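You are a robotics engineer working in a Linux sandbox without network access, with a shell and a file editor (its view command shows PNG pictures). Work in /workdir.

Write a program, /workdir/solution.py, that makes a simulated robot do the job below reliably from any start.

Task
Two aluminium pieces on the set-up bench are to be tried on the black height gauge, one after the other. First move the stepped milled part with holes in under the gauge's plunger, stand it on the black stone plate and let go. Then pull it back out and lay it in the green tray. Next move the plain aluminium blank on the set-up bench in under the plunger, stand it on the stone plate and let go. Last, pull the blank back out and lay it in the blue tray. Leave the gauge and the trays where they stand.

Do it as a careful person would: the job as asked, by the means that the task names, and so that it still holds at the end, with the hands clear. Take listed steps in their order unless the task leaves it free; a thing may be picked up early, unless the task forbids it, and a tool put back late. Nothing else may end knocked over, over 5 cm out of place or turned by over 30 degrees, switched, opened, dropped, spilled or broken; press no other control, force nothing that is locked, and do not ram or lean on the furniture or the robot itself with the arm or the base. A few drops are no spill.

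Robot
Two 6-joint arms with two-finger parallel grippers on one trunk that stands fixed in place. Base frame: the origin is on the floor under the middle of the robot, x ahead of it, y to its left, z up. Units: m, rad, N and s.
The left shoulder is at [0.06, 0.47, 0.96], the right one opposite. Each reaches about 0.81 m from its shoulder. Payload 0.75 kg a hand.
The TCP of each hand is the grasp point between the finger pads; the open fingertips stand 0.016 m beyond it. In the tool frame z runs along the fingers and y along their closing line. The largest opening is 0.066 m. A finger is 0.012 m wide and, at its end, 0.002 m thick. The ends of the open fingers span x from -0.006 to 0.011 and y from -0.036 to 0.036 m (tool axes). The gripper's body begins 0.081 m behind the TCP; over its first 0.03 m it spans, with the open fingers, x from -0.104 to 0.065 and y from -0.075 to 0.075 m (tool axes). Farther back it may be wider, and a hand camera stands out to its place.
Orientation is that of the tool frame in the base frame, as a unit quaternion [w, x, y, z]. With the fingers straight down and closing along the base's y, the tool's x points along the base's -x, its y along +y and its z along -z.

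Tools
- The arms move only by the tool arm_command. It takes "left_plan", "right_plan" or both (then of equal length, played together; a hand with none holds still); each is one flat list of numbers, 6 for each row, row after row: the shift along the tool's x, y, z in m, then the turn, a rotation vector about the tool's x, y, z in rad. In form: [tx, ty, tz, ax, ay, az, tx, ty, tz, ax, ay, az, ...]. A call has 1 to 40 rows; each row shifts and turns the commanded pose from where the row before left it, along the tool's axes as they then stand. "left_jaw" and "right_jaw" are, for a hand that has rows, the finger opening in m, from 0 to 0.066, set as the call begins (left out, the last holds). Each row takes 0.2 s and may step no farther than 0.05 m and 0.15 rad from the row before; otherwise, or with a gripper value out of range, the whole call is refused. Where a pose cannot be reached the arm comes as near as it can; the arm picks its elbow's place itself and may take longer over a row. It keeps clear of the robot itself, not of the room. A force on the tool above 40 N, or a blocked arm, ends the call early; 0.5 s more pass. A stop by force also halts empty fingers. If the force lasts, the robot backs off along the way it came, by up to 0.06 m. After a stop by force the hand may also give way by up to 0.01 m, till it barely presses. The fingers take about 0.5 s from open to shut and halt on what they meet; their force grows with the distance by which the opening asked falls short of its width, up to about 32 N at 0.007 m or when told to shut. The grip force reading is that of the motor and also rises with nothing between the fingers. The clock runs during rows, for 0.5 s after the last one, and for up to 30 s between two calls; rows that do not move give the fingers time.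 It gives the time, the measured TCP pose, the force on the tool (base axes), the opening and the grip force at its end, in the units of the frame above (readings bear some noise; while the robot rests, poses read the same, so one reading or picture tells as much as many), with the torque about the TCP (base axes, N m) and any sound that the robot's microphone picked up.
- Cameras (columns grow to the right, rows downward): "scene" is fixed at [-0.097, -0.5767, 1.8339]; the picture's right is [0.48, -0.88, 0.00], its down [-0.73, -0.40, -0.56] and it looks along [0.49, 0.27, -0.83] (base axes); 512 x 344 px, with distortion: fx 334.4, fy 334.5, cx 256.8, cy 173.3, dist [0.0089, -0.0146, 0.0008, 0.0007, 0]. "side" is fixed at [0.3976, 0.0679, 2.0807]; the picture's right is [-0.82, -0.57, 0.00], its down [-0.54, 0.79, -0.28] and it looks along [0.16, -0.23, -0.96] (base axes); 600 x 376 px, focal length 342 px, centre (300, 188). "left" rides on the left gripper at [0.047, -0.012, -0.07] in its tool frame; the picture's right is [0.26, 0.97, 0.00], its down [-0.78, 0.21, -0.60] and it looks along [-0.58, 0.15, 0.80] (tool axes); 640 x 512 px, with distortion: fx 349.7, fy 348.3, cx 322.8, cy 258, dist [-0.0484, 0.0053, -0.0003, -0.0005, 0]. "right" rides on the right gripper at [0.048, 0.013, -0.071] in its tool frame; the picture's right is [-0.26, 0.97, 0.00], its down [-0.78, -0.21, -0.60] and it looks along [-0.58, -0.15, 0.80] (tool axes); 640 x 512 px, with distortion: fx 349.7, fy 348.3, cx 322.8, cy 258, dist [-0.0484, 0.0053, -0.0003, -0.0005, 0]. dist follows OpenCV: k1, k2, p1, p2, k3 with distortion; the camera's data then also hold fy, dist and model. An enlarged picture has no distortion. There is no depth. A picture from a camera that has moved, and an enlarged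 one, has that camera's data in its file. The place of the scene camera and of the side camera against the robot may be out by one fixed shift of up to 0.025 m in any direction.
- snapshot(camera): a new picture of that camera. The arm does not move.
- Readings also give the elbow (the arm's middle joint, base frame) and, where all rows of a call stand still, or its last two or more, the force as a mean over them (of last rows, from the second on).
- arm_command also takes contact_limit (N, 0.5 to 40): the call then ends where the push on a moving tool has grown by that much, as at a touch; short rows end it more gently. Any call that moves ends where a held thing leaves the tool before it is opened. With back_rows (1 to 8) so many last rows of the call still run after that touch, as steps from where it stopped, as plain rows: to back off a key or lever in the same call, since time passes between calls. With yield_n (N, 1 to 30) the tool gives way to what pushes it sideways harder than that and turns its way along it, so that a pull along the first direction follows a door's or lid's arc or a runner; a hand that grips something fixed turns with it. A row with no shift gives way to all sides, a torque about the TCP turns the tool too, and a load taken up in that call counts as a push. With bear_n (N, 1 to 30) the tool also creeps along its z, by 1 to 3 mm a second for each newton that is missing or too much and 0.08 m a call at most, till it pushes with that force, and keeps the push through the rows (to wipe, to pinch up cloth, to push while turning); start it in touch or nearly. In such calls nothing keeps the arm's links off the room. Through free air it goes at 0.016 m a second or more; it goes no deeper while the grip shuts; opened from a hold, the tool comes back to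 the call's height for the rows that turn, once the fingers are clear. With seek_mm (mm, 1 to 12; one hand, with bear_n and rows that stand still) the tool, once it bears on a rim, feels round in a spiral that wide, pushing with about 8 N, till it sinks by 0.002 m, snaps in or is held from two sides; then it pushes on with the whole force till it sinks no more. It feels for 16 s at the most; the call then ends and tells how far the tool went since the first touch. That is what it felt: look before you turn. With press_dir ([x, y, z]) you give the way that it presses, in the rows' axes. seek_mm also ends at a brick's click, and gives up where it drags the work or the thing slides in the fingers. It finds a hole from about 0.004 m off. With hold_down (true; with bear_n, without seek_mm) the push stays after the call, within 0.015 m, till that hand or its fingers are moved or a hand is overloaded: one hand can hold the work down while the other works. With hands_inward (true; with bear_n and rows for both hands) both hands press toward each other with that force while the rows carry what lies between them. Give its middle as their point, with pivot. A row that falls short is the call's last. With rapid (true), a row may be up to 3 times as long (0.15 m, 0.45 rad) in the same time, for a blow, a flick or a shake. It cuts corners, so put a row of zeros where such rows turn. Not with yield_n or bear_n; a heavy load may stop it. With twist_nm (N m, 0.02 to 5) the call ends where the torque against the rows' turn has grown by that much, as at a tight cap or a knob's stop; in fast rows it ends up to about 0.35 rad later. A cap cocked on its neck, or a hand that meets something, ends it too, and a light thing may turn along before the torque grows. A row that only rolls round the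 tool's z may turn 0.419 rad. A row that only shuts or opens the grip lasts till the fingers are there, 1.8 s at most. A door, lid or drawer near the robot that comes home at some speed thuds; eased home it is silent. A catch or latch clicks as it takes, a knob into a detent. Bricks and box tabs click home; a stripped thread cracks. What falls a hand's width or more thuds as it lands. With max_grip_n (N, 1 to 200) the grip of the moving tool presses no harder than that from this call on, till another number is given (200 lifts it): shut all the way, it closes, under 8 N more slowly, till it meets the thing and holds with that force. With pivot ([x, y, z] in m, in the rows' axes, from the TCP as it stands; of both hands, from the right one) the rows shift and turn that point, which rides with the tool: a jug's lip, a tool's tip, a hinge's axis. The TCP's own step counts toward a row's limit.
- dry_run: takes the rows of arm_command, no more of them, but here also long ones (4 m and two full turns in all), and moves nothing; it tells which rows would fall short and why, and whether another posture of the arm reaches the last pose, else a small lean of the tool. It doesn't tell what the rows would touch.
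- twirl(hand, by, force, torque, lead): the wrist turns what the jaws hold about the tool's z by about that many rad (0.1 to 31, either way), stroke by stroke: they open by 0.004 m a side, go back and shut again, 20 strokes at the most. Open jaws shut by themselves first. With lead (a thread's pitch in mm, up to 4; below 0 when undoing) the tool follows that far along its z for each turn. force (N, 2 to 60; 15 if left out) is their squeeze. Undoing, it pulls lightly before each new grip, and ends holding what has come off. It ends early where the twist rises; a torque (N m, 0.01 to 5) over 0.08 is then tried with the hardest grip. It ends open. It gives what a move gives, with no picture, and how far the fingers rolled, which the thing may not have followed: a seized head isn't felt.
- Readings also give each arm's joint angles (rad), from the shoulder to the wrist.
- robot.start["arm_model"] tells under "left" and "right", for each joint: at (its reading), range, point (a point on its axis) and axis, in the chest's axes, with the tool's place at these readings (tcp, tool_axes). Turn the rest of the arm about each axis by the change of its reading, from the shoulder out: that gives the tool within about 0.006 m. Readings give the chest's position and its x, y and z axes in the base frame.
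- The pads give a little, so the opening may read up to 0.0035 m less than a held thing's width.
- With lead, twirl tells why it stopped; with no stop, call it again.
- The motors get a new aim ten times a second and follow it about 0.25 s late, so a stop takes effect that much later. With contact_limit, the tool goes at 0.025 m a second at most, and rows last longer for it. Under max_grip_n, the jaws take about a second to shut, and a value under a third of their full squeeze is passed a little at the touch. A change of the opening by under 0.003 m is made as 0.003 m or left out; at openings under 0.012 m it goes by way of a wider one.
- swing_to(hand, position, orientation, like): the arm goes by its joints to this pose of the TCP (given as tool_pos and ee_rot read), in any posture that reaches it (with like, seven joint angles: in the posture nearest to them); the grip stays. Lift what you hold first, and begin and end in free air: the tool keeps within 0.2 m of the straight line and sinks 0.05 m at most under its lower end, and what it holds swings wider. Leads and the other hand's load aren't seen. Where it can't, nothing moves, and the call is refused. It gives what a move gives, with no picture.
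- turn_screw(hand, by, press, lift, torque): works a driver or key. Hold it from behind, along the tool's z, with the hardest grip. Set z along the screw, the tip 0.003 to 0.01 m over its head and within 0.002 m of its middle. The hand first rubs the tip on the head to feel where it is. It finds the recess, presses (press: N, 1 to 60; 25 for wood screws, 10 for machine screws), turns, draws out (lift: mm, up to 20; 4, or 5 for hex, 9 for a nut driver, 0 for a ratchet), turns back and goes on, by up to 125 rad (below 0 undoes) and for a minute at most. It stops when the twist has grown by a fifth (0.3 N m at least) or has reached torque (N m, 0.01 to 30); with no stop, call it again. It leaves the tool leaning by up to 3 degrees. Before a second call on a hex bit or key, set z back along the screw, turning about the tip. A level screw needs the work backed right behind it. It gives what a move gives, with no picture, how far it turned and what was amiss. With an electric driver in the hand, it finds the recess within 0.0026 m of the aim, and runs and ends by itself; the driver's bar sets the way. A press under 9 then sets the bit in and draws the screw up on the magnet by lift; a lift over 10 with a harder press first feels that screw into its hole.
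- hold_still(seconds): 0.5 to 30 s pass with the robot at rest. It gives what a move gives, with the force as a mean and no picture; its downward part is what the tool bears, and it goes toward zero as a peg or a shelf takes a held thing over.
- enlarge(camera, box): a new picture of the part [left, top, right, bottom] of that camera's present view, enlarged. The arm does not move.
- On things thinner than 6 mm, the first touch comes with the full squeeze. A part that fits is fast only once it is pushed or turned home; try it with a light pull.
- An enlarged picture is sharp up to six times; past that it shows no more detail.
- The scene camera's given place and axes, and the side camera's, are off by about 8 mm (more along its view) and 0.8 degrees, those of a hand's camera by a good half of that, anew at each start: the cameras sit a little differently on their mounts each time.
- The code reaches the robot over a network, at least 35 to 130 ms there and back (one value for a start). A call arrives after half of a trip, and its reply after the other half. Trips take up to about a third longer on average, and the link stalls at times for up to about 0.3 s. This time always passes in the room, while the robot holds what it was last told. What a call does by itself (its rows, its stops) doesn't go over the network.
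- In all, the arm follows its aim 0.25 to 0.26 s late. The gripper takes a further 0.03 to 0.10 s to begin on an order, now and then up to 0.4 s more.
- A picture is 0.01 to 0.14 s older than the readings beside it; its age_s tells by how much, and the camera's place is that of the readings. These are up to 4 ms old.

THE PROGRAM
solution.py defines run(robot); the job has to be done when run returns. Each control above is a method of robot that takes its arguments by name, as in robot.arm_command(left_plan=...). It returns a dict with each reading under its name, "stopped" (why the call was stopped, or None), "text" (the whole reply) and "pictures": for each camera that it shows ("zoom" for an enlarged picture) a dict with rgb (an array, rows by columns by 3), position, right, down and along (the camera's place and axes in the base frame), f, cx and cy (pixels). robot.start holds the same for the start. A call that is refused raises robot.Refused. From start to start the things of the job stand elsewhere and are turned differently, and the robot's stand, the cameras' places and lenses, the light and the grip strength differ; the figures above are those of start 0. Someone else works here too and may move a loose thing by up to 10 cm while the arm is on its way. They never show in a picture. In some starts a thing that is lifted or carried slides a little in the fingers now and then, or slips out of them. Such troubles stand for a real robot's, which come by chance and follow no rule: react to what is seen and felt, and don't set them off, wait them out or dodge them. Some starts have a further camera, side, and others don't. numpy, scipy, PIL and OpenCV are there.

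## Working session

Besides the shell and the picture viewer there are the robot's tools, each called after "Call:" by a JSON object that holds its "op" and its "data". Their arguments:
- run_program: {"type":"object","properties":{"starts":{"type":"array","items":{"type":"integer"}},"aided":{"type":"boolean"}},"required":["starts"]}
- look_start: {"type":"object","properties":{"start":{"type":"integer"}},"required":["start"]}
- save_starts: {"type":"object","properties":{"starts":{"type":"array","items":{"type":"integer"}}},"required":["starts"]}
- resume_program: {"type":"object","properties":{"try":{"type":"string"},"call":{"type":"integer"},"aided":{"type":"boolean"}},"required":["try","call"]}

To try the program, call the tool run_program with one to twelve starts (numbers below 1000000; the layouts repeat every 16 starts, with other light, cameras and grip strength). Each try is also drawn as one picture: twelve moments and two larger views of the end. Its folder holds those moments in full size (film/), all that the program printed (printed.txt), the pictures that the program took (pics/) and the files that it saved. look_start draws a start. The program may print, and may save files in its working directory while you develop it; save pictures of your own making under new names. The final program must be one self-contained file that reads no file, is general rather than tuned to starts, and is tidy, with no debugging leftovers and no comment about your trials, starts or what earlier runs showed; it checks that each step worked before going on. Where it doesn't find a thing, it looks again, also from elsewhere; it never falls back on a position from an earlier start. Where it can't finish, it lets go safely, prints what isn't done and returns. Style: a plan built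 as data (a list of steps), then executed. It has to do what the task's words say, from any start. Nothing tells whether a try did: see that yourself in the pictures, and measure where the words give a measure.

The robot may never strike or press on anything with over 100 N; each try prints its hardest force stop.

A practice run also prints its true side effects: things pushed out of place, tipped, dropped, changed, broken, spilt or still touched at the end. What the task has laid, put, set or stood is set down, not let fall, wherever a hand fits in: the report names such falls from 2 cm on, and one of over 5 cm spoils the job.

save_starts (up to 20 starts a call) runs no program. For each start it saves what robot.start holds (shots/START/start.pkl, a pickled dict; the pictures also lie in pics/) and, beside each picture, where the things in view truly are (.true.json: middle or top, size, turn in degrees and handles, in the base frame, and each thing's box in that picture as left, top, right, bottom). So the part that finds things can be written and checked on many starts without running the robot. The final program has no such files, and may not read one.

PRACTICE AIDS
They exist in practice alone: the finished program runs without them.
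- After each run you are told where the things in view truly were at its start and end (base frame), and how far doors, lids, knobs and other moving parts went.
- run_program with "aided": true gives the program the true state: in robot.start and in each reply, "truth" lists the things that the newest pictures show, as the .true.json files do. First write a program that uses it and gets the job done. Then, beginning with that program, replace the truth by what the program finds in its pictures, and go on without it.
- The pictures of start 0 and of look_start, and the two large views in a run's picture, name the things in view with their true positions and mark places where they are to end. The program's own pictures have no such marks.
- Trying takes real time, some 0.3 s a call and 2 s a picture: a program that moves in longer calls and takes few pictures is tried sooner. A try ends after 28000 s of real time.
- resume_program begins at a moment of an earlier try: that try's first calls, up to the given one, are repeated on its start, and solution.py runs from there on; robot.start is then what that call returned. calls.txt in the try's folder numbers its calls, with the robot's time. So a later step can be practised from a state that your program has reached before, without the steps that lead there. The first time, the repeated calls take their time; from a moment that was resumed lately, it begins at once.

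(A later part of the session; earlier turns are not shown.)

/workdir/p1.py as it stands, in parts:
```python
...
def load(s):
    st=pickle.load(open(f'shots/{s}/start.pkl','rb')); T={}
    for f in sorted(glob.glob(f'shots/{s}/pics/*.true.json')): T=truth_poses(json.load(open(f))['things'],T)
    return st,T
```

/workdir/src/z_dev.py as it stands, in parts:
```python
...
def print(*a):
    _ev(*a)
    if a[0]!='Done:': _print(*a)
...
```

```bash
cd /workdir && for s in 32 33 39; do grep -A26 -m1 "PLAN milled W" runs/021_start$s/ev.txt | cut -c1-130 | tail -n +8; echo; done; python3 - <<'E'
import pickle
st,c=pickle.load(open('/workdir/runs/021_start33/calls.pkl','rb'))
for n,k,r in c[55:62]:
    if n=='snapshot':
        for t in r['truth']:
            if t['name'] in('milled part','gauge plunger'): print(t)
E
```

```text
[62]   see r milled q0.59 jump 0,-0,0 est -36,-27;52 true -42,-36;52 z0.890 tilt0 
[63]     settle r 0 err 0,-1,1 bend 1.52 pitch 0.59 F -13,-4,0
[66]     settle r 2 err -0,-1,0 bend 1.44 pitch 0.55 F -8,-1,-4
[67]    jaw r 28 33.5
[70]     settle r 2 err -1,0,-0 bend 1.35 pitch 0.57 F 18,6,-3
[72]   glance none true 13,-35;50 z0.890 tilt0 est 20,-26,39
[74]     settle r 2 err -0,0,1 bend 1.19 pitch 0.57 F -7,-3,0
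[78]     settle r 2 err 1,-0,-0 bend 0.95 pitch 0.99 F 23,4,-2
[81]     settle r 1 err 1,-3,1 bend 0.75 pitch 1.30 F 29,1,-4
[86]     settle r 4 err -3,4,0 bend 0.91 pitch 1.25 F -18,4,1
[91]     settle r 4 err -7,14,-0 bend 1.08 pitch 0.93 F 5,14,6
[96]     settle r 4 err -7,13,-0 bend 1.27 pitch 0.51 F -0,14,4
[98]    jaw r 66 0.0
[102]   see r milled q0.70 jump 12,3,-0 est -19,3;53 true -19,2;53 z0.890 tilt0 
[102] PLAN milled Wr c33 d41/41 h0 b22 ga(-12,-3;15)
[104]   see r milled q0.74 jump 0,0,0 est -19,3;53 true -19,2;53 z0.890 tilt0 
[104] PLAN milled Wr c33 d41/41 h0 b22 ga(-12,-3;15)
[106]     settle r 0 err 1,-1,-1 bend 1.37 pitch 0.64 F -11,-4,2
[107]   see r milled q0.53 jump 1,-1,-1 est -20,1;51 true -19,2;53 z0.890 tilt0 
[108]     settle r 0 err -1,-0,-1 bend 1.37 pitch 0.58 F -10,-4,2

[48]    jaw r 27 27.1
[53]     settle r 4 err 1,-3,0 bend 1.20 pitch 0.50 F 5,0,-0
[55]   glance q0.69 jump 1,1,-0 true 12,-24;56 z0.890 tilt0 est 11,-22,40
[57]     settle r 2 err -2,0,-0 bend 1.00 pitch 0.54 F -20,-6,5
[60]     settle r 1 err 1,1,-0 bend 0.75 pitch 0.92 F 25,6,4
[64]     settle r 2 err 1,-2,-0 bend 0.51 pitch 1.21 F -4,-5,6
[69]     settle r 4 err -3,4,-0 bend 0.71 pitch 1.15 F -2,8,2
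[74]     settle r 4 err -9,12,-0 bend 0.88 pitch 0.86 F -33,-4,6
[79]     settle r 4 err -9,13,-0 bend 1.08 pitch 0.47 F -14,10,1
[81]    jaw r 66 0.1
[85]   see r milled q0.72 jump 1,-2,-0 est -17,5;58 true -16,5;58 z0.890 tilt0 
[85] PLAN milled Wr c25 d36/36 h0 b16 ga(-7,-10;55)
[87]   see r milled q0.72 jump 0,-0,-0 est -17,5;58 true -16,5;58 z0.890 tilt0 
[87] PLAN milled Wr c25 d36/36 h0 b16 ga(-7,-10;55)
[89]     settle r 0 err 0,-1,-1 bend 1.26 pitch 0.50 F -15,-8,2
[90]   see r milled q0.53 jump -2,-0,-0 est -18,4;58 true -16,5;58 z0.890 tilt0 
[91]     settle r 0 err 1,0,0 bend 1.23 pitch 0.47 F -10,-6,2
[94]     settle r 2 err -1,0,1 bend 1.11 pitch 0.47 F 18,8,-5
[95]    jaw r 28 27.3
[97]     settle r 1 err -1,2,-0 bend 1.23 pitch 0.48 F 16,8,0

[55]     settle l 0 err -0,-1,-1 bend 1.43 pitch 0.26 F -12,12,1
[56]     settle l 0 err -1,1,0 bend 1.33 pitch 0.25 F -15,11,1
[57]    jaw l 28 27.6
[60]     settle l 1 err -1,-1,0 bend 1.27 pitch 0.54 F 14,-16,-3
[62]   glance q0.82 jump -0,0,-1 true -17,-22;-11 z0.890 tilt0 est -16,-25,39
[62]     settle l 0 err -1,-1,0 bend 1.10 pitch 0.55 F 
[65]     settle l 1 err -2,1,-0 bend 0.84 pitch 0.99 F 12,-14,-3
[70]     settle l 3 err 0,0,-0 bend 0.61 pitch 1.28 F 20,-30,-5
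[75]     settle l 4 err 1,5,-0 bend 0.79 pitch 1.24 F 16,-5,-2
[80]     settle l 4 err 7,13,1 bend 0.96 pitch 0.92 F 6,13,6
[85]     settle l 4 err 7,13,-0 bend 1.17 pitch 0.51 F 2,13,6
[87]    jaw l 66 0.0
[91]   see l milled q0.69 jump 1,-1,0 est -2,19;-7 true -2,20;-7 z0.890 tilt0 
[91] PLAN milled Wl c22 d38/38 h0 b22 ga(-12,2;-10)
[93]   see l milled q0.67 jump 0,-0,0 est -3,19;-7 true -2,20;-7 z0.890 tilt0 
[93] PLAN milled Wl c22 d38/38 h0 b22 ga(-12,2;-10)
[95]     settle l 0 err -0,1,-4 bend 1.35 pitch 0.51 F -13,10,2
[96]   see l milled q0.68 jump 0,1,-0 est -3,19;-6 true -2,20;-7 z0.890 tilt0 
[98]     settle l 1 err -1,1,-1 bend 1.30 pitch 0.52 F 16,-12,-3
[99]     settle l 0 err 0,0,0 bend 1.19 pitch 0.51 F -17,11,2
```

```bash
cd /workdir && ls && wc -l src/*.py
```

```text
an1.py
an2.py
an3.py
an4.py
an5.py
cal.pkl
dev.py
ed.py
f1.py
f2.py
f3.py
f4.py
f5.py
f6.py
f7.py
kin.py
m2.py
meas.py
mk.sh
mkx.py
o1.txt
o2.txt
old
old2
p1.py
p2.py
p3.py
pics
replay.py
runs
shots
show.py
solution.py
src
start0
summ.py
t1.py
t10.py
t2.py
t3.py
t4.py
t5.py
t6.py
t7.py
t8.py
t9.py
v
x.txt
x2.txt
  143 src/a_geometry.py
  224 src/b_shapes.py
  220 src/c_vision.py
  136 src/d_map.py
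   16 src/e1.py
   24 src/e2.py
  183 src/e_arm.py
  243 src/f_plan.py
  456 src/g_job.py
   55 src/x0.py
   81 src/x1.py
   95 src/x2.py
   63 src/z_dev.py
 1939 total
```

```bash
cd /workdir && cat src/g_job.py
```

```text
# --------------------------------------------------------------------------
# The job
# --------------------------------------------------------------------------

PLATE_YAWS = span(-67.5, 105, 7.5) * DEGREE
TIPPING_COST = 15.0  # tipping a piece in under the plunger is for where the left hand cannot lift that
STRIP = np.column_stack(combinations(0.64, span(-0.8, 0.6, 0.2), BENCH))  # tiles of the bench within reach


class Job:
    """The steps of the job. Each says whether a look has shown it to be done."""

    def __init__(self, robot):
        self.gauge = Gauge()
        self.things = {thing.name: thing for thing in (
            Tray("blue tray", 2), self.gauge, Tray("green tray", 1), milled_part(), blank())}
        self.map = Map(list(self.things.values()))
        self.cameras = [FixedCamera(robot, name, self.map) for name in ("scene", "side")
                        if name in robot.start["pictures"]]
        self.arms = self.right, self.left = [Arm(robot, side, self.map) for side in ("right", "left")]
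        self.acquainted = set()

    # Steps

    def get_ready(self):
        """Swing each arm ahead by its waist alone, which takes it out of any doorway, and bring it to rest."""
        for arm in self.arms:
            for joints in (arm.joints * (0, 1, 1, 1, 1, 1), resting(arm)):
                arm.follow(joints[None], 0.04, learn=False)
            arm.anchor()
        return True

    def survey(self):
        pictures = {}
        for thing in self.things.values():
            if thing.pose is None:
                self.find(thing, pictures)
        return True

    def stand_on_plate(self, piece, tray):
        """Stand the piece before the plunger, turned so that it can be slid in and pulled out again."""
        self.get_bearings(self.right)
        goals = self.plunger_goals(piece, tray)
        starts = self.gauge.pose @ upright((-0.05, -0.042, PLATE_TOP), PLATE_YAWS)
        costs = np.minimum([self.helped_entry(piece, start, goals).cost for start in starts], 60.0)
        if costs.min() > TIPPING_COST:
            costs = np.minimum(costs, [self.tipped_entry(piece, start, goals).cost for start in starts])
        self.carry(piece, lambda: self.plate_goals(piece, self.right, costs))
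        return self.stands_on(piece, self.gauge)

    def slide_under(self, piece, tray):
        """Slide the piece in while the left hand holds the plunger up; where that cannot be done, tip it in."""
        def plan(entry):
            return entry(piece, piece.pose, self.plunger_goals(piece, tray))

        if self.is_under_plunger(piece):
            return True
        helped, tipped = plan(self.helped_entry).cost, plan(self.tipped_entry).cost
        if not self.stands_on(piece, self.gauge) or np.isinf(min(helped, tipped)):
            self.stand_on_plate(piece, tray)
            raise Setback(f"the {piece.name} had to be stood before the plunger again")
        if helped < tipped:
            self.lift_plunger()
        arm = self.move(piece, lambda: plan(self.helped_entry if helped < tipped else self.tipped_entry)).arm
        self.let_go()
        self.look_at(arm or self.right, piece)
        return self.is_under_plunger(piece)

    def pull_out(self, piece, tray):
        """Slide the piece out, if possible toward the arm that is to carry it on."""
        def plan():
            motions = (self.best_motion(piece, piece.pose, self.plate_goals(piece, arm), False) for arm in arms)
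            return next((motion for motion in motions if motion.cost < 25), Motion())

        arms = self.carrier(tray), self.other(self.carrier(tray))
        if not self.is_clear_of_plunger(piece):
            self.look_at(self.move(piece, plan).arm or arms[0], piece)
        return self.is_clear_of_plunger(piece)

    def lay(self, piece, tray):
        if not self.stands_on(piece, tray) and self.pull_out(piece, tray):
            self.look_at(self.carrier(tray), tray)
            self.carry(piece, lambda: self.tray_goals(piece, tray))
        return self.stands_on(piece, tray)

    def stand_clear(self):
        for arm in self.arms:
            self.rest(arm)
        return True

    # Where the pieces are, and where they may go

    @staticmethod
    def stands_on(piece, stand):
        if isinstance(stand, Tray):
            return stand.margin(apply(piece.pose, piece.points)).min() > 0.0
        return stand.margin(piece.place) > 0.004

    def is_under_plunger(self, piece):
        x, y, _ = np.abs(piece.local(self.gauge.place))
        return x < piece.length / 2 - 0.005 and y < piece.width / 2 - 0.005

    def is_clear_of_plunger(self, piece):
        return piece.distance(self.gauge.place + UP * PLUNGER_TIP) > 0.008

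    def nearest_arm(self, body):
        return min(self.arms, key=lambda arm: arm.distance(body.place))

    def other(self, arm):
        return self.left if arm is self.right else self.right

    def carrier(self, tray):
        """The arm that takes a piece from the gauge to the tray."""
        return self.nearest_arm(tray if self.left.distance(self.gauge.place) < 0.8 else self.gauge)

    def plunger_goals(self, piece, tray):
        """Poses of the piece under the plunger, best if central and if it is easy to pull out again."""
        yaw, short = combinations(span(-60, 85, 5) * DEGREE, span(0.0, piece.length / 2 - 0.012, 0.006))
        goals = self.gauge.pose @ upright(UP * PLATE_TOP - short[:, None] * level(yaw), yaw)
        pulls = [holds(self.carrier(tray), piece, goal, False, [self.gauge])[1].min(initial=np.inf) for goal in goals]
        return least(goals[:, None], pulls + (short / 0.01) ** 2, len(goals))

    def plate_goals(self, piece, arm, yaw_costs=np.zeros(len(PLATE_YAWS))):
        """Poses on the plate that are clear of the plunger, toward the arm's side."""
        x, y, turns = combinations(span(-0.06, -0.02, 0.008), span(-0.05, 0.06, 0.008), range(len(PLATE_YAWS)))
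        goals = self.gauge.pose @ upright(np.c_[x, y, np.full(len(x), PLATE_TOP)], PLATE_YAWS[turns])
        places = goals[:, :3, 3]
        beyond = arm.distance(places) - min(arm.distance(self.gauge.place) - 0.06, 0.71)
        costs = (np.maximum(0.028 - self.gauge.margin(places), 0) / 0.009) ** 2 + (beyond / 0.02) ** 2
        return free_goals(piece, goals, costs + yaw_costs[turns], self.map.placed(but=piece))

    def tray_goals(self, piece, tray):
        x, y, yaws = combinations(span(-0.075, 0.075, 0.025), span(-0.066, 0.066, 0.022), span(0, 165, 15) * DEGREE)
        goals = tray.pose @ upright(np.c_[x, y, np.full(len(x), TRAY_FLOOR)], yaws)
        return free_goals(piece, goals, (x ** 2 + y ** 2) / 0.05 ** 2, self.map.placed(but=piece))

    def handy_goals(self, piece):
        """Poses close to where the piece is that point at a shoulder, at an easy distance from it."""
        arm = self.nearest_arm(piece)
        heading = bearing(piece.place - arm.chain.shoulder)
        out, swing = combinations(span(-0.03, 0.09, 0.03), span(-60, 60, 15) * DEGREE)
        places = piece.place + np.outer(out, level(heading))
        costs = (swing / (25 * DEGREE)) ** 2 + ((arm.distance(places) - 0.63) / 0.04) ** 2
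        costs[self.map.floor(places) != self.map.floor(piece.place)] = np.inf
        return free_goals(piece, upright(places, heading + swing), costs, self.map.placed(but=piece))

    def helped_entry(self, piece, pose, goals):
        """The right hand's best Motion in under the plunger, with the left hand holding that up."""
        hold = self.left.pose if self.left.held else plunger_hold(self.left, self.gauge, [self.gauge])
        if hold is None:
            return Motion()
        return plan_motion(self.right, piece, pose, *goals, False, [self.gauge, hand_body("left", KNOB_WIDTH, hold)])

    def tipped_entry(self, piece, pose, goals):
        """The best Motion in under the plunger for one hand alone."""
        routes, costs = tipping_routes(piece, pose, *goals, self.gauge)
        arm = self.nearest_arm(self.gauge)
        return plan_motion(arm, piece, pose, routes, costs + TIPPING_COST, False, self.obstacles(arm, piece))

    def best_motion(self, piece, pose, goals, lifting=True):
        return best_of(plan_motion(arm, piece, pose, *goals, lifting, self.obstacles(arm, piece)) for arm in self.arms)

    # Looking

    def views(self, near, pictures):
        """Views of each tile of the bench, nearest first: from the fixed cameras, and then from the hands."""
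        tiles = sorted(STRIP, key=lambda tile: np.linalg.norm(tile - near))
        for camera in self.cameras:
            for tile in tiles:
                key = camera, tile[1]
                if key not in pictures:
                    pictures[key] = camera.enlarged(tile, 0.2)
                if pictures[key]:
                    yield camera.view(pictures[key]), tile
        for tile in tiles:
            arm = min(self.arms, key=lambda arm: arm.distance(tile))
            joints = viewpoint(arm, tile, 0.3, self.obstacles(arm))
            if joints is not None:
                self.travel(arm, joints)
                yield arm.view(), tile

    def find(self, body, pictures=None):
        """Search the whole bench for a body, beginning where it was last seen, or else by the other things."""
        self.stand_clear()
        known = [body.place] if body.pose is not None else [thing.place for thing in self.map.placed()][:1]
        best, score = None, SEEN
        for view, tile in self.views((known or [STRIP.mean(0)])[0], {} if pictures is None else pictures):
            fit = self.map.search(view, body, tile, 0.16 if view.eye in self.arms else 0.14)
            if fit and fit.quality[body] - fit.strain > score:
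                best, score = fit, fit.quality[body] - fit.strain
            if score > SURE or (best and view.eye in self.arms):
                break
        if best is None:
            raise Setback(f"the {body.name} is not to be found")
        self.map.adopt(best, body)
        if isinstance(body, Piece):
            self.map.loosen(body, (0.015, 0.015, 0.1))

    def hand_view(self, arm):
        view = arm.view()
        view.screens = {hand: hand.pose for hand in self.obstacles(arm) if hand not in self.map.bodies}
        return view

    def glance(self, arm):
        """Where a hand has brought a piece near the gauge, let the gauge show where that hand is."""
        if self.gauge.margin(arm.pose[:3, 3]) > -0.04:
            fit = self.map.fit(self.hand_view(arm), {self.gauge: self.gauge.pose})
            if fit.overall - fit.strain > SURE:
                self.map.learn(fit)

    def look_at(self, arm, body, distance=0.14):
        """Have the arm's camera see a body: close up, then from farther off, then where a search finds it."""
        self.get_bearings(arm)
        if isinstance(body, Piece):
            self.map.loosen(body, (0.004, 0.004, 0.03), keep=1.0)
        for attempt in range(6):
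            if attempt in (2, 4):
                self.map.misses[body].append(body.place)
                self.find(body)
            point = body.place + UP * (PLUNGER_TIP if body is self.gauge else 0.02)
            joints = viewpoint(arm, point, distance + 0.07 * (attempt % 2), self.obstacles(arm))
            if joints is None:
                raise Setback(f"the {body.name} is out of the {arm.side} hand's sight")
            self.travel(arm, joints)
            if self.map.sight(self.hand_view(arm), body, 0.12):
                return
        raise Setback(f"the {body.name} is not where it seemed to be")

    def get_bearings(self, arm):
        """Before an arm first goes near anything, it looks at the gauge to learn how far its readings are off."""
        if arm not in self.acquainted:
            self.acquainted.add(arm)
            self.look_at(arm, self.gauge, 0.25)
            self.look_at(arm, self.gauge, 0.16)

    # Moving

    def obstacles(self, arm, but=None):
        """What an arm has to keep clear of. The other hand is at rest unless it holds something."""
        other = self.other(arm)
        return list(self.map.placed(but)) + [hand_body(other.side, other.gap, other.pose)] * bool(other.held)

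    def rest(self, arm):
        if not arm.held and np.abs(arm.joints - resting(arm)).max() > 0.2:
            arm.follow(travelling_way(arm, resting(arm), self.obstacles(arm)), 0.04, learn=False)

    def travel(self, arm, joints):
        self.rest(self.other(arm))
        arm.follow(travelling_way(arm, joints, self.obstacles(arm)), 0.04, learn=False)

    def come_near(self, arm, pose, body):
        """Bring the hand just short of a pose at the body, and say whether the body shows there, unmoved."""
        before = body.pose
        self.travel(arm, arm.joints_for(backed(pose, STAND_OFF)))
        arm.reach(backed(pose, 0.048), 0.004)
        if not self.map.sight(self.hand_view(arm), body, 0.05):
            self.look_at(arm, body)
            return False
        return separation(body.pose, before) < 0.008

    @staticmethod
    def close_on(arm, pose, body, width, force):
        arm.reach(backed(pose, 0.035), 0.002)
        arm.reach(pose)
        hold = inverse(body.pose) @ arm.pose
        arm.held = Held(body, squared(hold) if isinstance(body, Piece) else hold, width)
        arm.jaw(0.0, force)
        if abs(arm.gap - width) > 0.0065:
            raise Setback(f"the {arm.side} hand has not got the {body.name}")

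    def move(self, piece, plan):
        """Look at the piece, grip it, carry out the Motion that plan() gives then, let go, and return that Motion."""
        self.look_at(plan().arm or self.nearest_arm(piece), piece)
        for _ in range(4):
            motion = plan()
            if motion.arm is None:
                return motion
            if self.come_near(motion.arm, piece.pose @ motion.hold, piece):
                self.close_on(motion.arm, piece.pose @ motion.hold, piece, motion.width, 200.0)
                (self.lift_over if motion.lifting else self.slide)(motion.arm, motion.way)
                self.set_down(motion.arm)
                return motion
        raise Setback(f"the {piece.name} does not keep its place")

    def slide(self, arm, way):
        """Slide the held piece along the way, bearing down on it, with a glance at the gauge when near that."""
        def level_with_hand(pose):
            return shifted(pose, UP * (arm.pose - pose)[2, 3])

        arm.load = -0.3
        way = [partway(arm.pose, way[0], 0.5), way[0]] if len(way) == 1 else way
        for i, pose in enumerate(way, 1):
            arm.line(pose, 0.008, learn=False)
            if i == len(way) // 3 or len(way) == 2 and i == 1:
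                self.glance(arm)
            arm.settle(level_with_hand(pose), 0.002 if i == len(way) else 0.003)

    def lift_over(self, arm, way):
        route = carrying_way(arm, way[-1], self.obstacles(arm, arm.held.body))
        if route is None:
            raise Setback(f"there is no free way for the {arm.held.body.name}")
        arm.load = arm.held.body.mass
        arm.reach(arm.pose_at(route[0]), 0.003)
        for part in np.array_split(route[1:], len(route) // 7 + 1):
            arm.follow(part, 0.016)
        self.glance(arm)
        arm.reach(shifted(way[-1], UP * 0.006), 0.0025)

    def carry(self, piece, goals):
        """Carry the piece to one of goals(); where that is hard or cannot be done, first to a handier pose."""
        def plan():
            nonlocal direct
            wanted = goals()
            direct = self.best_motion(piece, piece.pose, wanted)
            if direct.cost < wanted[1].min(initial=np.inf) + 6:
                return direct
            handy = self.handy_goals(piece)
            detour = best_of(self.best_motion(piece, piece.pose, handy, lifting) for lifting in (True, False))
            onward = self.best_motion(piece, detour.goal, wanted) if detour.arm else Motion()
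            return direct if direct.cost < detour.cost + onward.cost + 3 * detours else detour

        direct = None
        for detours in range(5):
            motion = self.move(piece, plan)
            if motion.arm is None:
                self.nudge(piece)
                continue
            self.look_at(motion.arm, piece)
            if motion is direct:
                return
        raise Setback(f"the {piece.name} cannot be turned so that a hand can carry it")

    def note_place(self, arm, doubt):
        """Put the held piece on the map, upright on what is under the hand, and say how high above that it is."""
        piece = arm.held.body
        pose = arm.pose @ inverse(arm.held.hold)
        piece.pose = upright(np.r_[pose[:2, 3], self.map.floor(pose[:3, 3])], bearing(pose[:, 0]))
        self.map.loosen(piece, doubt * np.array([1.0, 1.0, 14.0]), keep=1.0)
        return pose[2, 3] - piece.place[2]

    def set_down(self, arm):
        """Lower the held piece onto what is under it, let go, and draw the hand back."""
        arm.line(shifted(arm.pose, -UP * (self.note_place(arm, 0.006) + 0.004)), 0.006, learn=False)
        self.release(arm)

    def put_by(self, arm):
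        """Bring the held piece, upright, over the nearest spot that has room for it, and set it down."""
        piece, steps = arm.held.body, span(-0.06, 0.06, 0.01)
        height = self.note_place(arm, 0.0)
        places = piece.place + np.column_stack(combinations(steps, steps, 0.0))
        costs = np.linalg.norm(places - piece.place, axis=1) / 0.003
        floors = self.map.floor(places[:, None] + level(span(0, 315, 45) * DEGREE) * 0.012)
        costs[(floors != piece.place[2]).any(1)] = np.inf
        goals = free_goals(piece, upright(places, piece.yaw), costs, self.map.placed(but=piece))[0]
        if len(goals):
            arm.line(shifted(goals[0, 0] @ arm.held.hold, UP * np.clip(height, 0.0, 0.06)), 0.008)
        self.set_down(arm)

    @staticmethod
    def release(arm):
        arm.jaw(OPEN)
        arm.held, arm.load, arm.bias = None, 0.0, np.zeros((2, 6))
        arm.line(backed(arm.pose, 0.03), 0.01)
        arm.line(backed(arm.pose, STAND_OFF - 0.03))

    def nudge(self, piece):
        """Push one end of a piece that lies across the arm's reach, with shut fingers, to turn it."""
        arm = self.nearest_arm(piece)
        push = plan_push(arm, piece, self.obstacles(arm, piece))
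        if push is None:
            raise Setback(f"the {piece.name} is out of reach")
        if self.come_near(arm, piece.pose @ push[0], piece):
            arm.jaw(0.0, 10.0)
            for pose in piece.pose @ push:
                arm.reach(pose, 0.003)
            arm.line(shifted(backed(arm.pose, 0.05), UP * 0.02))
            arm.jaw(OPEN)
            self.map.loosen(piece, (0.01, 0.01, 0.3), keep=1.0)

    def lift_plunger(self):
        arm, gauge = self.left, self.gauge
        self.look_at(arm, gauge, 0.16)
        for _ in range(3):
            hold = plunger_hold(arm, gauge, self.obstacles(arm))
            if hold is None:
                raise Setback("the plunger is out of the left hand's reach")
            grip = inverse(gauge.pose) @ hold
            if self.come_near(arm, hold, gauge):
                self.close_on(arm, gauge.pose @ grip, gauge, KNOB_WIDTH, 14.0)
                arm.line(shifted(arm.pose, UP * PLUNGER_RISE), 0.006)
                arm.settle(shifted(gauge.pose @ arm.held.hold, UP * PLUNGER_RISE), 0.003)
                return
        raise Setback("the gauge does not show clearly")

    def lower_plunger(self):
        """Ease the plunger down, onto a piece if one is under it, and let go."""
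        arm = self.left
        tops = [PLATE_TOP + body.height for body in self.map.placed()
                if isinstance(body, Piece) and self.is_under_plunger(body)]
        rise = max(tops + [PLUNGER_TIP]) - PLUNGER_TIP
        arm.line(shifted(self.gauge.pose @ arm.held.hold, UP * rise), 0.005, learn=False)
        self.release(arm)

    def let_go(self):
        """Set down whatever the hands still hold."""
        for arm in self.arms:
            if arm.held and arm.held.body is self.gauge:
                self.lower_plunger()
            elif arm.held and abs(arm.gap - arm.held.width) < 0.0065:
                self.put_by(arm)
            elif arm.held:
                self.note_place(arm, 0.02)
                self.release(arm)
        return True


Step = namedtuple("Step", "words action things")

PLAN = [
    Step("bring the arms to rest", Job.get_ready, ()),
    Step("find the gauge, the trays and the pieces", Job.survey, ()),
    Step("stand the milled part on the stone plate", Job.stand_on_plate, ("milled part", "green tray")),
    Step("move the milled part in under the plunger and let go", Job.slide_under, ("milled part", "green tray")),
    Step("pull the milled part back out", Job.pull_out, ("milled part", "green tray")),
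    Step("lay the milled part in the green tray", Job.lay, ("milled part", "green tray")),
    Step("stand the blank on the stone plate", Job.stand_on_plate, ("blank", "blue tray")),
    Step("move the blank in under the plunger and let go", Job.slide_under, ("blank", "blue tray")),
    Step("pull the blank back out", Job.pull_out, ("blank", "blue tray")),
    Step("lay the blank in the blue tray", Job.lay, ("blank", "blue tray")),
    Step("take the hands clear", Job.stand_clear, ()),
]
TRIES = 5


def attempt(action, *arguments):
    """Run an action, and say whether it worked."""
    try:
        return action(*arguments)
    except Setback as setback:
        print("Setback:", setback)
        return False


def run(robot):
    job = Job(robot)
    for number, step in enumerate(PLAN):
        things = [job.things[name] for name in step.things]
        if any(attempt(job.let_go) and attempt(step.action, job, *things) for _ in range(TRIES)):
            print("Done:", step.words)
        else:
            any(attempt(job.let_go) for _ in range(TRIES))
            attempt(job.stand_clear)
            print("Not done:", "; ".join(left.words for left in PLAN[number:-1]))
            return
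```

```bash
cd /workdir && cat src/f_plan.py
```

```text
# --------------------------------------------------------------------------
# Choosing grips and ways
# --------------------------------------------------------------------------

STAND_OFF = 0.075  # how far back along its fingers a hand begins an approach
PLUNGER_RISE = 0.024
Motion = namedtuple("Motion", "cost arm lifting hold width way goal", defaults=(np.inf,) + (None,) * 6)


def clearance(points, poses, obstacles):
    """For each pose, how far the points that it carries stay from the obstacles and from the bench."""
    moved = apply(poses, points)
    return np.min([moved[..., 2] - BENCH] + [body.distance(moved) for body in obstacles], axis=0).min(-1)


def cramp(room, wanted=0.014):
    """A cost that grows as room gets scarce."""
    return np.where(room < 0.003, np.inf, (np.maximum(wanted - room, 0) / 0.005) ** 2)


def least(things, costs, count):
    """At most that many of the things, those of least finite cost, and their costs."""
    best = np.argsort(costs)[:min(np.isfinite(costs).sum(), count)]
    return things[best], costs[best]


def cheapest(costs, surcharge):
    """The least total of a cost and its surcharge, and its index; surcharges are worked out only as needed."""
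    order = least(np.arange(len(costs)), costs, 8000)[0]
    best = np.inf, 0
    for first in range(0, len(order), 200):
        batch = order[first:first + 200]
        if costs[batch[0]] >= best[0]:
            break
        totals = costs[batch] + surcharge(batch)
        best = min(best, (totals.min(), batch[totals.argmin()]))
    return best


def pad_pose(point, heading, dip):
    """The tool's pose that has the fingers touch at the point."""
    return tool_pose(point, heading, dip) @ inverse(PAD)


def squared(hold):
    """A hold of a piece once the shutting fingers have turned the piece square to them."""
    pad = (hold @ PAD)[..., :3, 3]
    return upright(pad, -wrapped(bearing(hold[..., 1]), np.pi / 2)) @ shifted(hold, -pad)


def leaving_effort(arm, poses):
    """The effort of drawing the hand back along its fingers from the poses; its last part need not be exact."""
    return 0.3 * arm.effort(backed(poses, 0.025)) + 0.2 * arm.effort(backed(poses, STAND_OFF), least_bend=0.3)


def approach_effort(arm, poses, load=0.0):
    return arm.effort(poses, load) + leaving_effort(arm, poses)


def approach_room(arm, poses, obstacles):
    return clearance(arm.points, np.array([poses, backed(poses, 0.035)]), obstacles).min(0)


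def holds(arm, piece, pose, lifting, obstacles):
    """The arm's best holds of a piece at that pose, and their costs. One that is only slid may be held off centre."""
    quarters = (0, 1, 2, 3) if piece.length < OPEN - 0.009 else (0, 2)
    skews = span(-15, 15, 7.5) if lifting or pose[2, 3] < BENCH + PLATE_TOP / 2 else [0.0]
    dips = (20, 25, 30, 35, 40, 45, 50, 57, 65, 73, 81, 88) if lifting else span(16, 46, 2.5)
    quarter, skew, dip, back = combinations(quarters, skews, dips, span(0.0, 0.033, 0.0055))
    across = quarter % 2 == 1
    points = UP * (piece.height - 0.011) - back[:, None] * level(quarter * np.pi / 2)
    grips = pad_pose(points, quarter * np.pi / 2 + skew * DEGREE, dip * DEGREE)
    costs = (skew / 9) ** 2 + across + (back / (0.007 if lifting else 0.022)) ** 2 + ((dip - 55) / 50) ** 2
    costs += approach_effort(arm, pose @ grips, piece.mass * lifting)
    costs[(back > np.where(across, piece.width, piece.length) / 2 - 0.005) | (across & (skew != 0))] = np.inf
    grips, costs = least(grips, costs, 400)
    return least(grips, costs + cramp(approach_room(arm, pose @ grips, obstacles)), 90)


def plan_motion(arm, piece, pose, routes, route_costs, lifting, obstacles):
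    """The arm's best Motion to bring a piece from pose along one of the routes. Lifted, it may land a bit tilted.

    A route is a row of poses of the piece. The Motion's hold is the tool's pose in the piece's frame, width is the
    opening that this takes, and way holds the tool's poses along the route.
    """
    grips, grip_costs = holds(arm, piece, pose, lifting, obstacles)
    routes = np.concatenate([routes, routes @ upright(np.zeros(3), np.pi)])
    tilts = np.array([0.0, -5.0, 5.0, -10.0, 10.0] if lifting else [0.0])
    tilted = squared(grips) @ (PAD @ frame(turn(LEFT, tilts * DEGREE)) @ inverse(PAD))[:, None]
    ways = routes[:, None, None] @ tilted[:, :, None]
    yawing = wrapped(bearing(routes[:, -1, :, 0]) - bearing(pose[:, 0]))
    first = arm.joints_for(pose @ grips)
    changes = arm.joints_for(ways) - first[:, None]
    rolling, raising = np.abs(changes[..., 3::2]).max((-1, -2)), np.maximum(-changes[..., -1, 1], 0) * lifting
    costs = np.tile(route_costs, 2)[:, None, None] + (tilts[:, None] / 7) ** 2 + grip_costs
    costs += arm.effort(ways, piece.mass * lifting).max(-1)
    costs += np.minimum(arm.overstrain(first, piece.mass) / 0.2, raising / 0.015) ** 2
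    costs += (yawing[:, None, None] ** 2 + (rolling / 1.5) ** 4) * (0.2 if lifting else 2.0)
    across = np.abs(grips[:, 1, 1]) < 0.7
    if routes.shape[1] > 1:
        costs[..., across] = np.inf
    ways, shut = ways.reshape(-1, *routes.shape[1:]), hand_points(arm.side, piece.width)
    skirt = piece.raised[piece.raised[:, 2] == piece.raised[:, 2].min()]

    def surcharge(batch):
        way, grip = ways[batch], grips[batch % len(grips)]
        rooms = [approach_room(arm, way[:, -1], obstacles), clearance(shut, way, obstacles).min(1)]
        for share in () if lifting else (0.0, 0.35, 0.7):
            passing = partway(pose @ grip, way[:, 0], share)
            rooms.append(clearance(shut, passing, obstacles))
            rooms.append(clearance(skirt, passing @ inverse(squared(grip)), obstacles) + 0.014 * (1 - share))
        return leaving_effort(arm, way[:, -1]) + cramp(np.min(rooms, axis=0))

    cost, best = cheapest(costs.ravel(), surcharge)
    if np.isinf(cost):
        return Motion()
    route, _, grip = np.unravel_index(best, costs.shape)
    width = piece.length if across[grip] else piece.width
    return Motion(cost, arm, lifting, grips[grip], width, ways[best], routes[route, -1])


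def best_of(motions):
    return min(motions, key=lambda motion: motion.cost)


def tipping_routes(piece, pose, goals, costs, gauge):
    """Routes from pose to the goals on which a piece lifts the plunger by itself, and their costs."""
    leans, beyond = np.transpose([(0, -15), *piece.tipping, (0, 1000 * piece.width / 2)])
    pivots = frame(position=-np.outer(np.sign(leans), LEFT) * piece.solids[0, 4])
    route, mirror = frame(turn(AHEAD, -leans * DEGREE)) @ pivots, np.diag([1.0, -1.0, 1.0, 1.0])
    route[:, 1, 3] += beyond / 1000 - apply(route, (0.0, piece.width / 2, piece.height))[:, 1]
    route[0, 0, 3] = -piece.length / 2 - 0.01
    routes = np.concatenate([goals @ route, goals @ mirror @ route @ mirror])
    firsts = routes[:, 0, :3, 3]
    lead_in = shifted(pose, np.array([0.3, 0.6])[:, None, None] * (firsts - pose[:3, 3]))
    room = clearance(piece.raised, lead_in, [gauge]).min(0)
    costs = np.tile(costs, 2) + cramp(room, 0.01) + (np.linalg.norm(firsts - pose[:3, 3], axis=1) / 0.05) ** 2
    return least(routes, costs, 60)


def free_goals(piece, goals, costs, obstacles):
    """The best of the goals where the piece has room to stand, as routes of one pose, and their costs."""
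    return least(goals[:, None], costs + cramp(clearance(piece.raised, goals, obstacles)), 300)


def carrying_way(arm, end, obstacles):
    """Joints from above the hand to above end that keep it and its piece low but clear; None if there are none.

    The way bows toward the robot to pass what is tall, and dips the hand to keep the wrist from straightening.
    Where the load is too much for the shoulder, the elbow does the lifting.
    """
    piece = arm.held.body
    points = np.vstack([arm.points, apply(inverse(arm.held.hold), piece.points)])
    lifts, line = span(0.012, 0.08, 0.004), straight(arm.pose, end, 0.012)
    steps = np.arange(len(line))
    middle = np.sin(steps / steps[-1] * np.pi).clip(0) ** 0.6
    lean = min(arm.joints[1], arm.joints_for(end)[1]) if arm.overstrain(arm.joints, piece.mass) else -np.pi
    best = np.inf, None
    for extra, bow, dip in sorted((20 * bow + dip / 15, bow, dip) for bow in span(0, 0.1, 0.02) for dip in (0, 9, 18)):
        if extra >= best[0]:
            break
        way = shifted(line @ frame(turn(LEFT, dip * DEGREE * middle)), -np.outer(middle, AHEAD * bow))
        joints = arm.chain.leant(arm.joints_for(shifted(way[:, None], np.outer(lifts, UP))), lean)
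        poses = arm.pose_at(joints)
        room = np.minimum(clearance(points, poses, obstacles), 0.019)
        lowest = (room >= room.max(1, keepdims=True) - 0.002).argmax(1)
        chosen = steps, (lowest - 2 * (np.abs(steps[:, None] - steps) - 1).clip(0)).max(1)
        cost = extra + cramp(room[chosen].min(), 0.017) + 0.5 * arm.effort(poses[chosen], piece.mass).mean()
        if cost < best[0]:
            best = cost, joints[chosen]
    return best[1]


def drawn_back(arm, joints):
    """Joints that have the hand steeper, higher and nearer the shoulder."""
    pose = arm.pose_at(joints)
    position = pose[:3, 3] + UP * 0.06 - 0.08 * level(joints[0])
    heading = joints[0] + 0.6 * wrapped(bearing(pose[:, 1]) - np.pi / 2 - joints[0])
    return arm.joints_for(tool_pose(position, heading, 60 * DEGREE), least_bend=0.5)


def resting(arm):
    return arm.chain.joints(tool_pose(arm.chain.shoulder + (0.3, 0.0, 0.15), 0.0, 75 * DEGREE))


def leg(arm, start, end):
    """Joints from start to end, with the hand going straight where the arm can do that smoothly."""
    joints = arm.joints_for(straight(arm.pose_at(start), arm.pose_at(end), 0.01))
    smooth = np.abs(np.diff(joints, axis=0)).max() < 0.25 and joints[:, 4].min() > arm.LOW[4]
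    return joints if smooth else np.linspace(start, end, 30)


def travelling_way(arm, goal, obstacles):
    """Joints on a way to the goal for an empty hand, with as few detours as leave room enough."""
    leave, enter = drawn_back(arm, arm.joints), drawn_back(arm, goal)
    wanted = min(0.028, clearance(arm.points, arm.pose_at(np.array([arm.joints, goal])), obstacles).min() - 0.003)
    best = -np.inf, None
    for stops in ([], [leave], [enter], [leave, enter], [leave, drawn_back(arm, leave), drawn_back(arm, enter), enter],
                  [leave, resting(arm), enter]):
        route = np.vstack([leg(arm, start, end) for start, end in zip([arm.joints, *stops], [*stops, goal])])
        room = clearance(arm.points, arm.pose_at(route), obstacles).min()
        if room >= wanted:
            return route
        best = max(best, (room, route), key=lambda way: way[0])
    if best[0] < min(0.008, wanted - 0.002):
        raise Setback(f"there is no free way for the {arm.side} hand")
    return best[1]


def viewpoint(arm, point, distance, obstacles):
    """Joints from which the hand's camera has the point in plain view, about that far ahead of the fingers."""
    swing, dip, extra = combinations((0, -12, 12, -25, 25), span(35, 75, 5), span(0.0, 0.15, 0.025))
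    poses = tool_pose(point, bearing(point - arm.chain.shoulder) + swing * DEGREE, dip * DEGREE)
    poses = poses @ frame(position=np.outer(distance + extra, (0.22, 0.0, -1.0)))
    costs = arm.effort(poses) + (swing / 25) ** 2 + ((dip - 60) / 15) ** 2 + extra / 0.04
    cost, best = cheapest(costs, lambda batch: cramp(clearance(arm.points, poses[batch], obstacles), 0.035))
    return arm.joints_for(poses[best]) if np.isfinite(cost) else None


def plunger_hold(arm, gauge, obstacles):
    """A pose that grips the plunger by its knob and from which it can be lifted; None if there is none."""
    heading, dip = combinations(span(-60, 60, 4), span(2, 38, 4))
    poses = backed(pad_pose(gauge.place + UP * KNOB_HEIGHT, heading * DEGREE, dip * DEGREE), -0.002)
    ends = np.array([poses, shifted(poses, UP * PLUNGER_RISE)])
    costs = approach_effort(arm, ends).mean(0) + (dip / 40) ** 2
    cost, best = cheapest(costs, lambda batch: cramp(approach_room(arm, ends[:, batch], obstacles).min(0), 0.018))
    return poses[best] if np.isfinite(cost) else None


def plan_push(arm, piece, obstacles):
    """The first and last pose, in the piece's frame, of a push on its near side that turns it; or None."""
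    end, swing, dip = combinations((-1, 1), span(-30, 30, 10) * DEGREE, span(35, 65, 5) * DEGREE)
    shoulder = piece.local(arm.chain.shoulder)
    near = np.sign(shoulder[1])
    heading = -near * np.pi / 2 + swing
    points = np.outer(end, AHEAD) * (piece.length / 2 - 0.012) + LEFT * near * piece.width / 2 + UP * 0.024
    pushes = np.array([pad_pose(points - LEFT * near * way, heading, dip) for way in (-0.018, 0.03)])
    poses = piece.pose @ pushes
    costs = approach_effort(arm, poses[0]) + arm.effort(poses[1]) + (swing / 0.3) ** 2 + end * shoulder[0] / 0.03
    cost, best = cheapest(costs, lambda batch: cramp(approach_room(arm, poses[:, batch], obstacles).min(0)))
    return pushes[:, best] if np.isfinite(cost) else None
```

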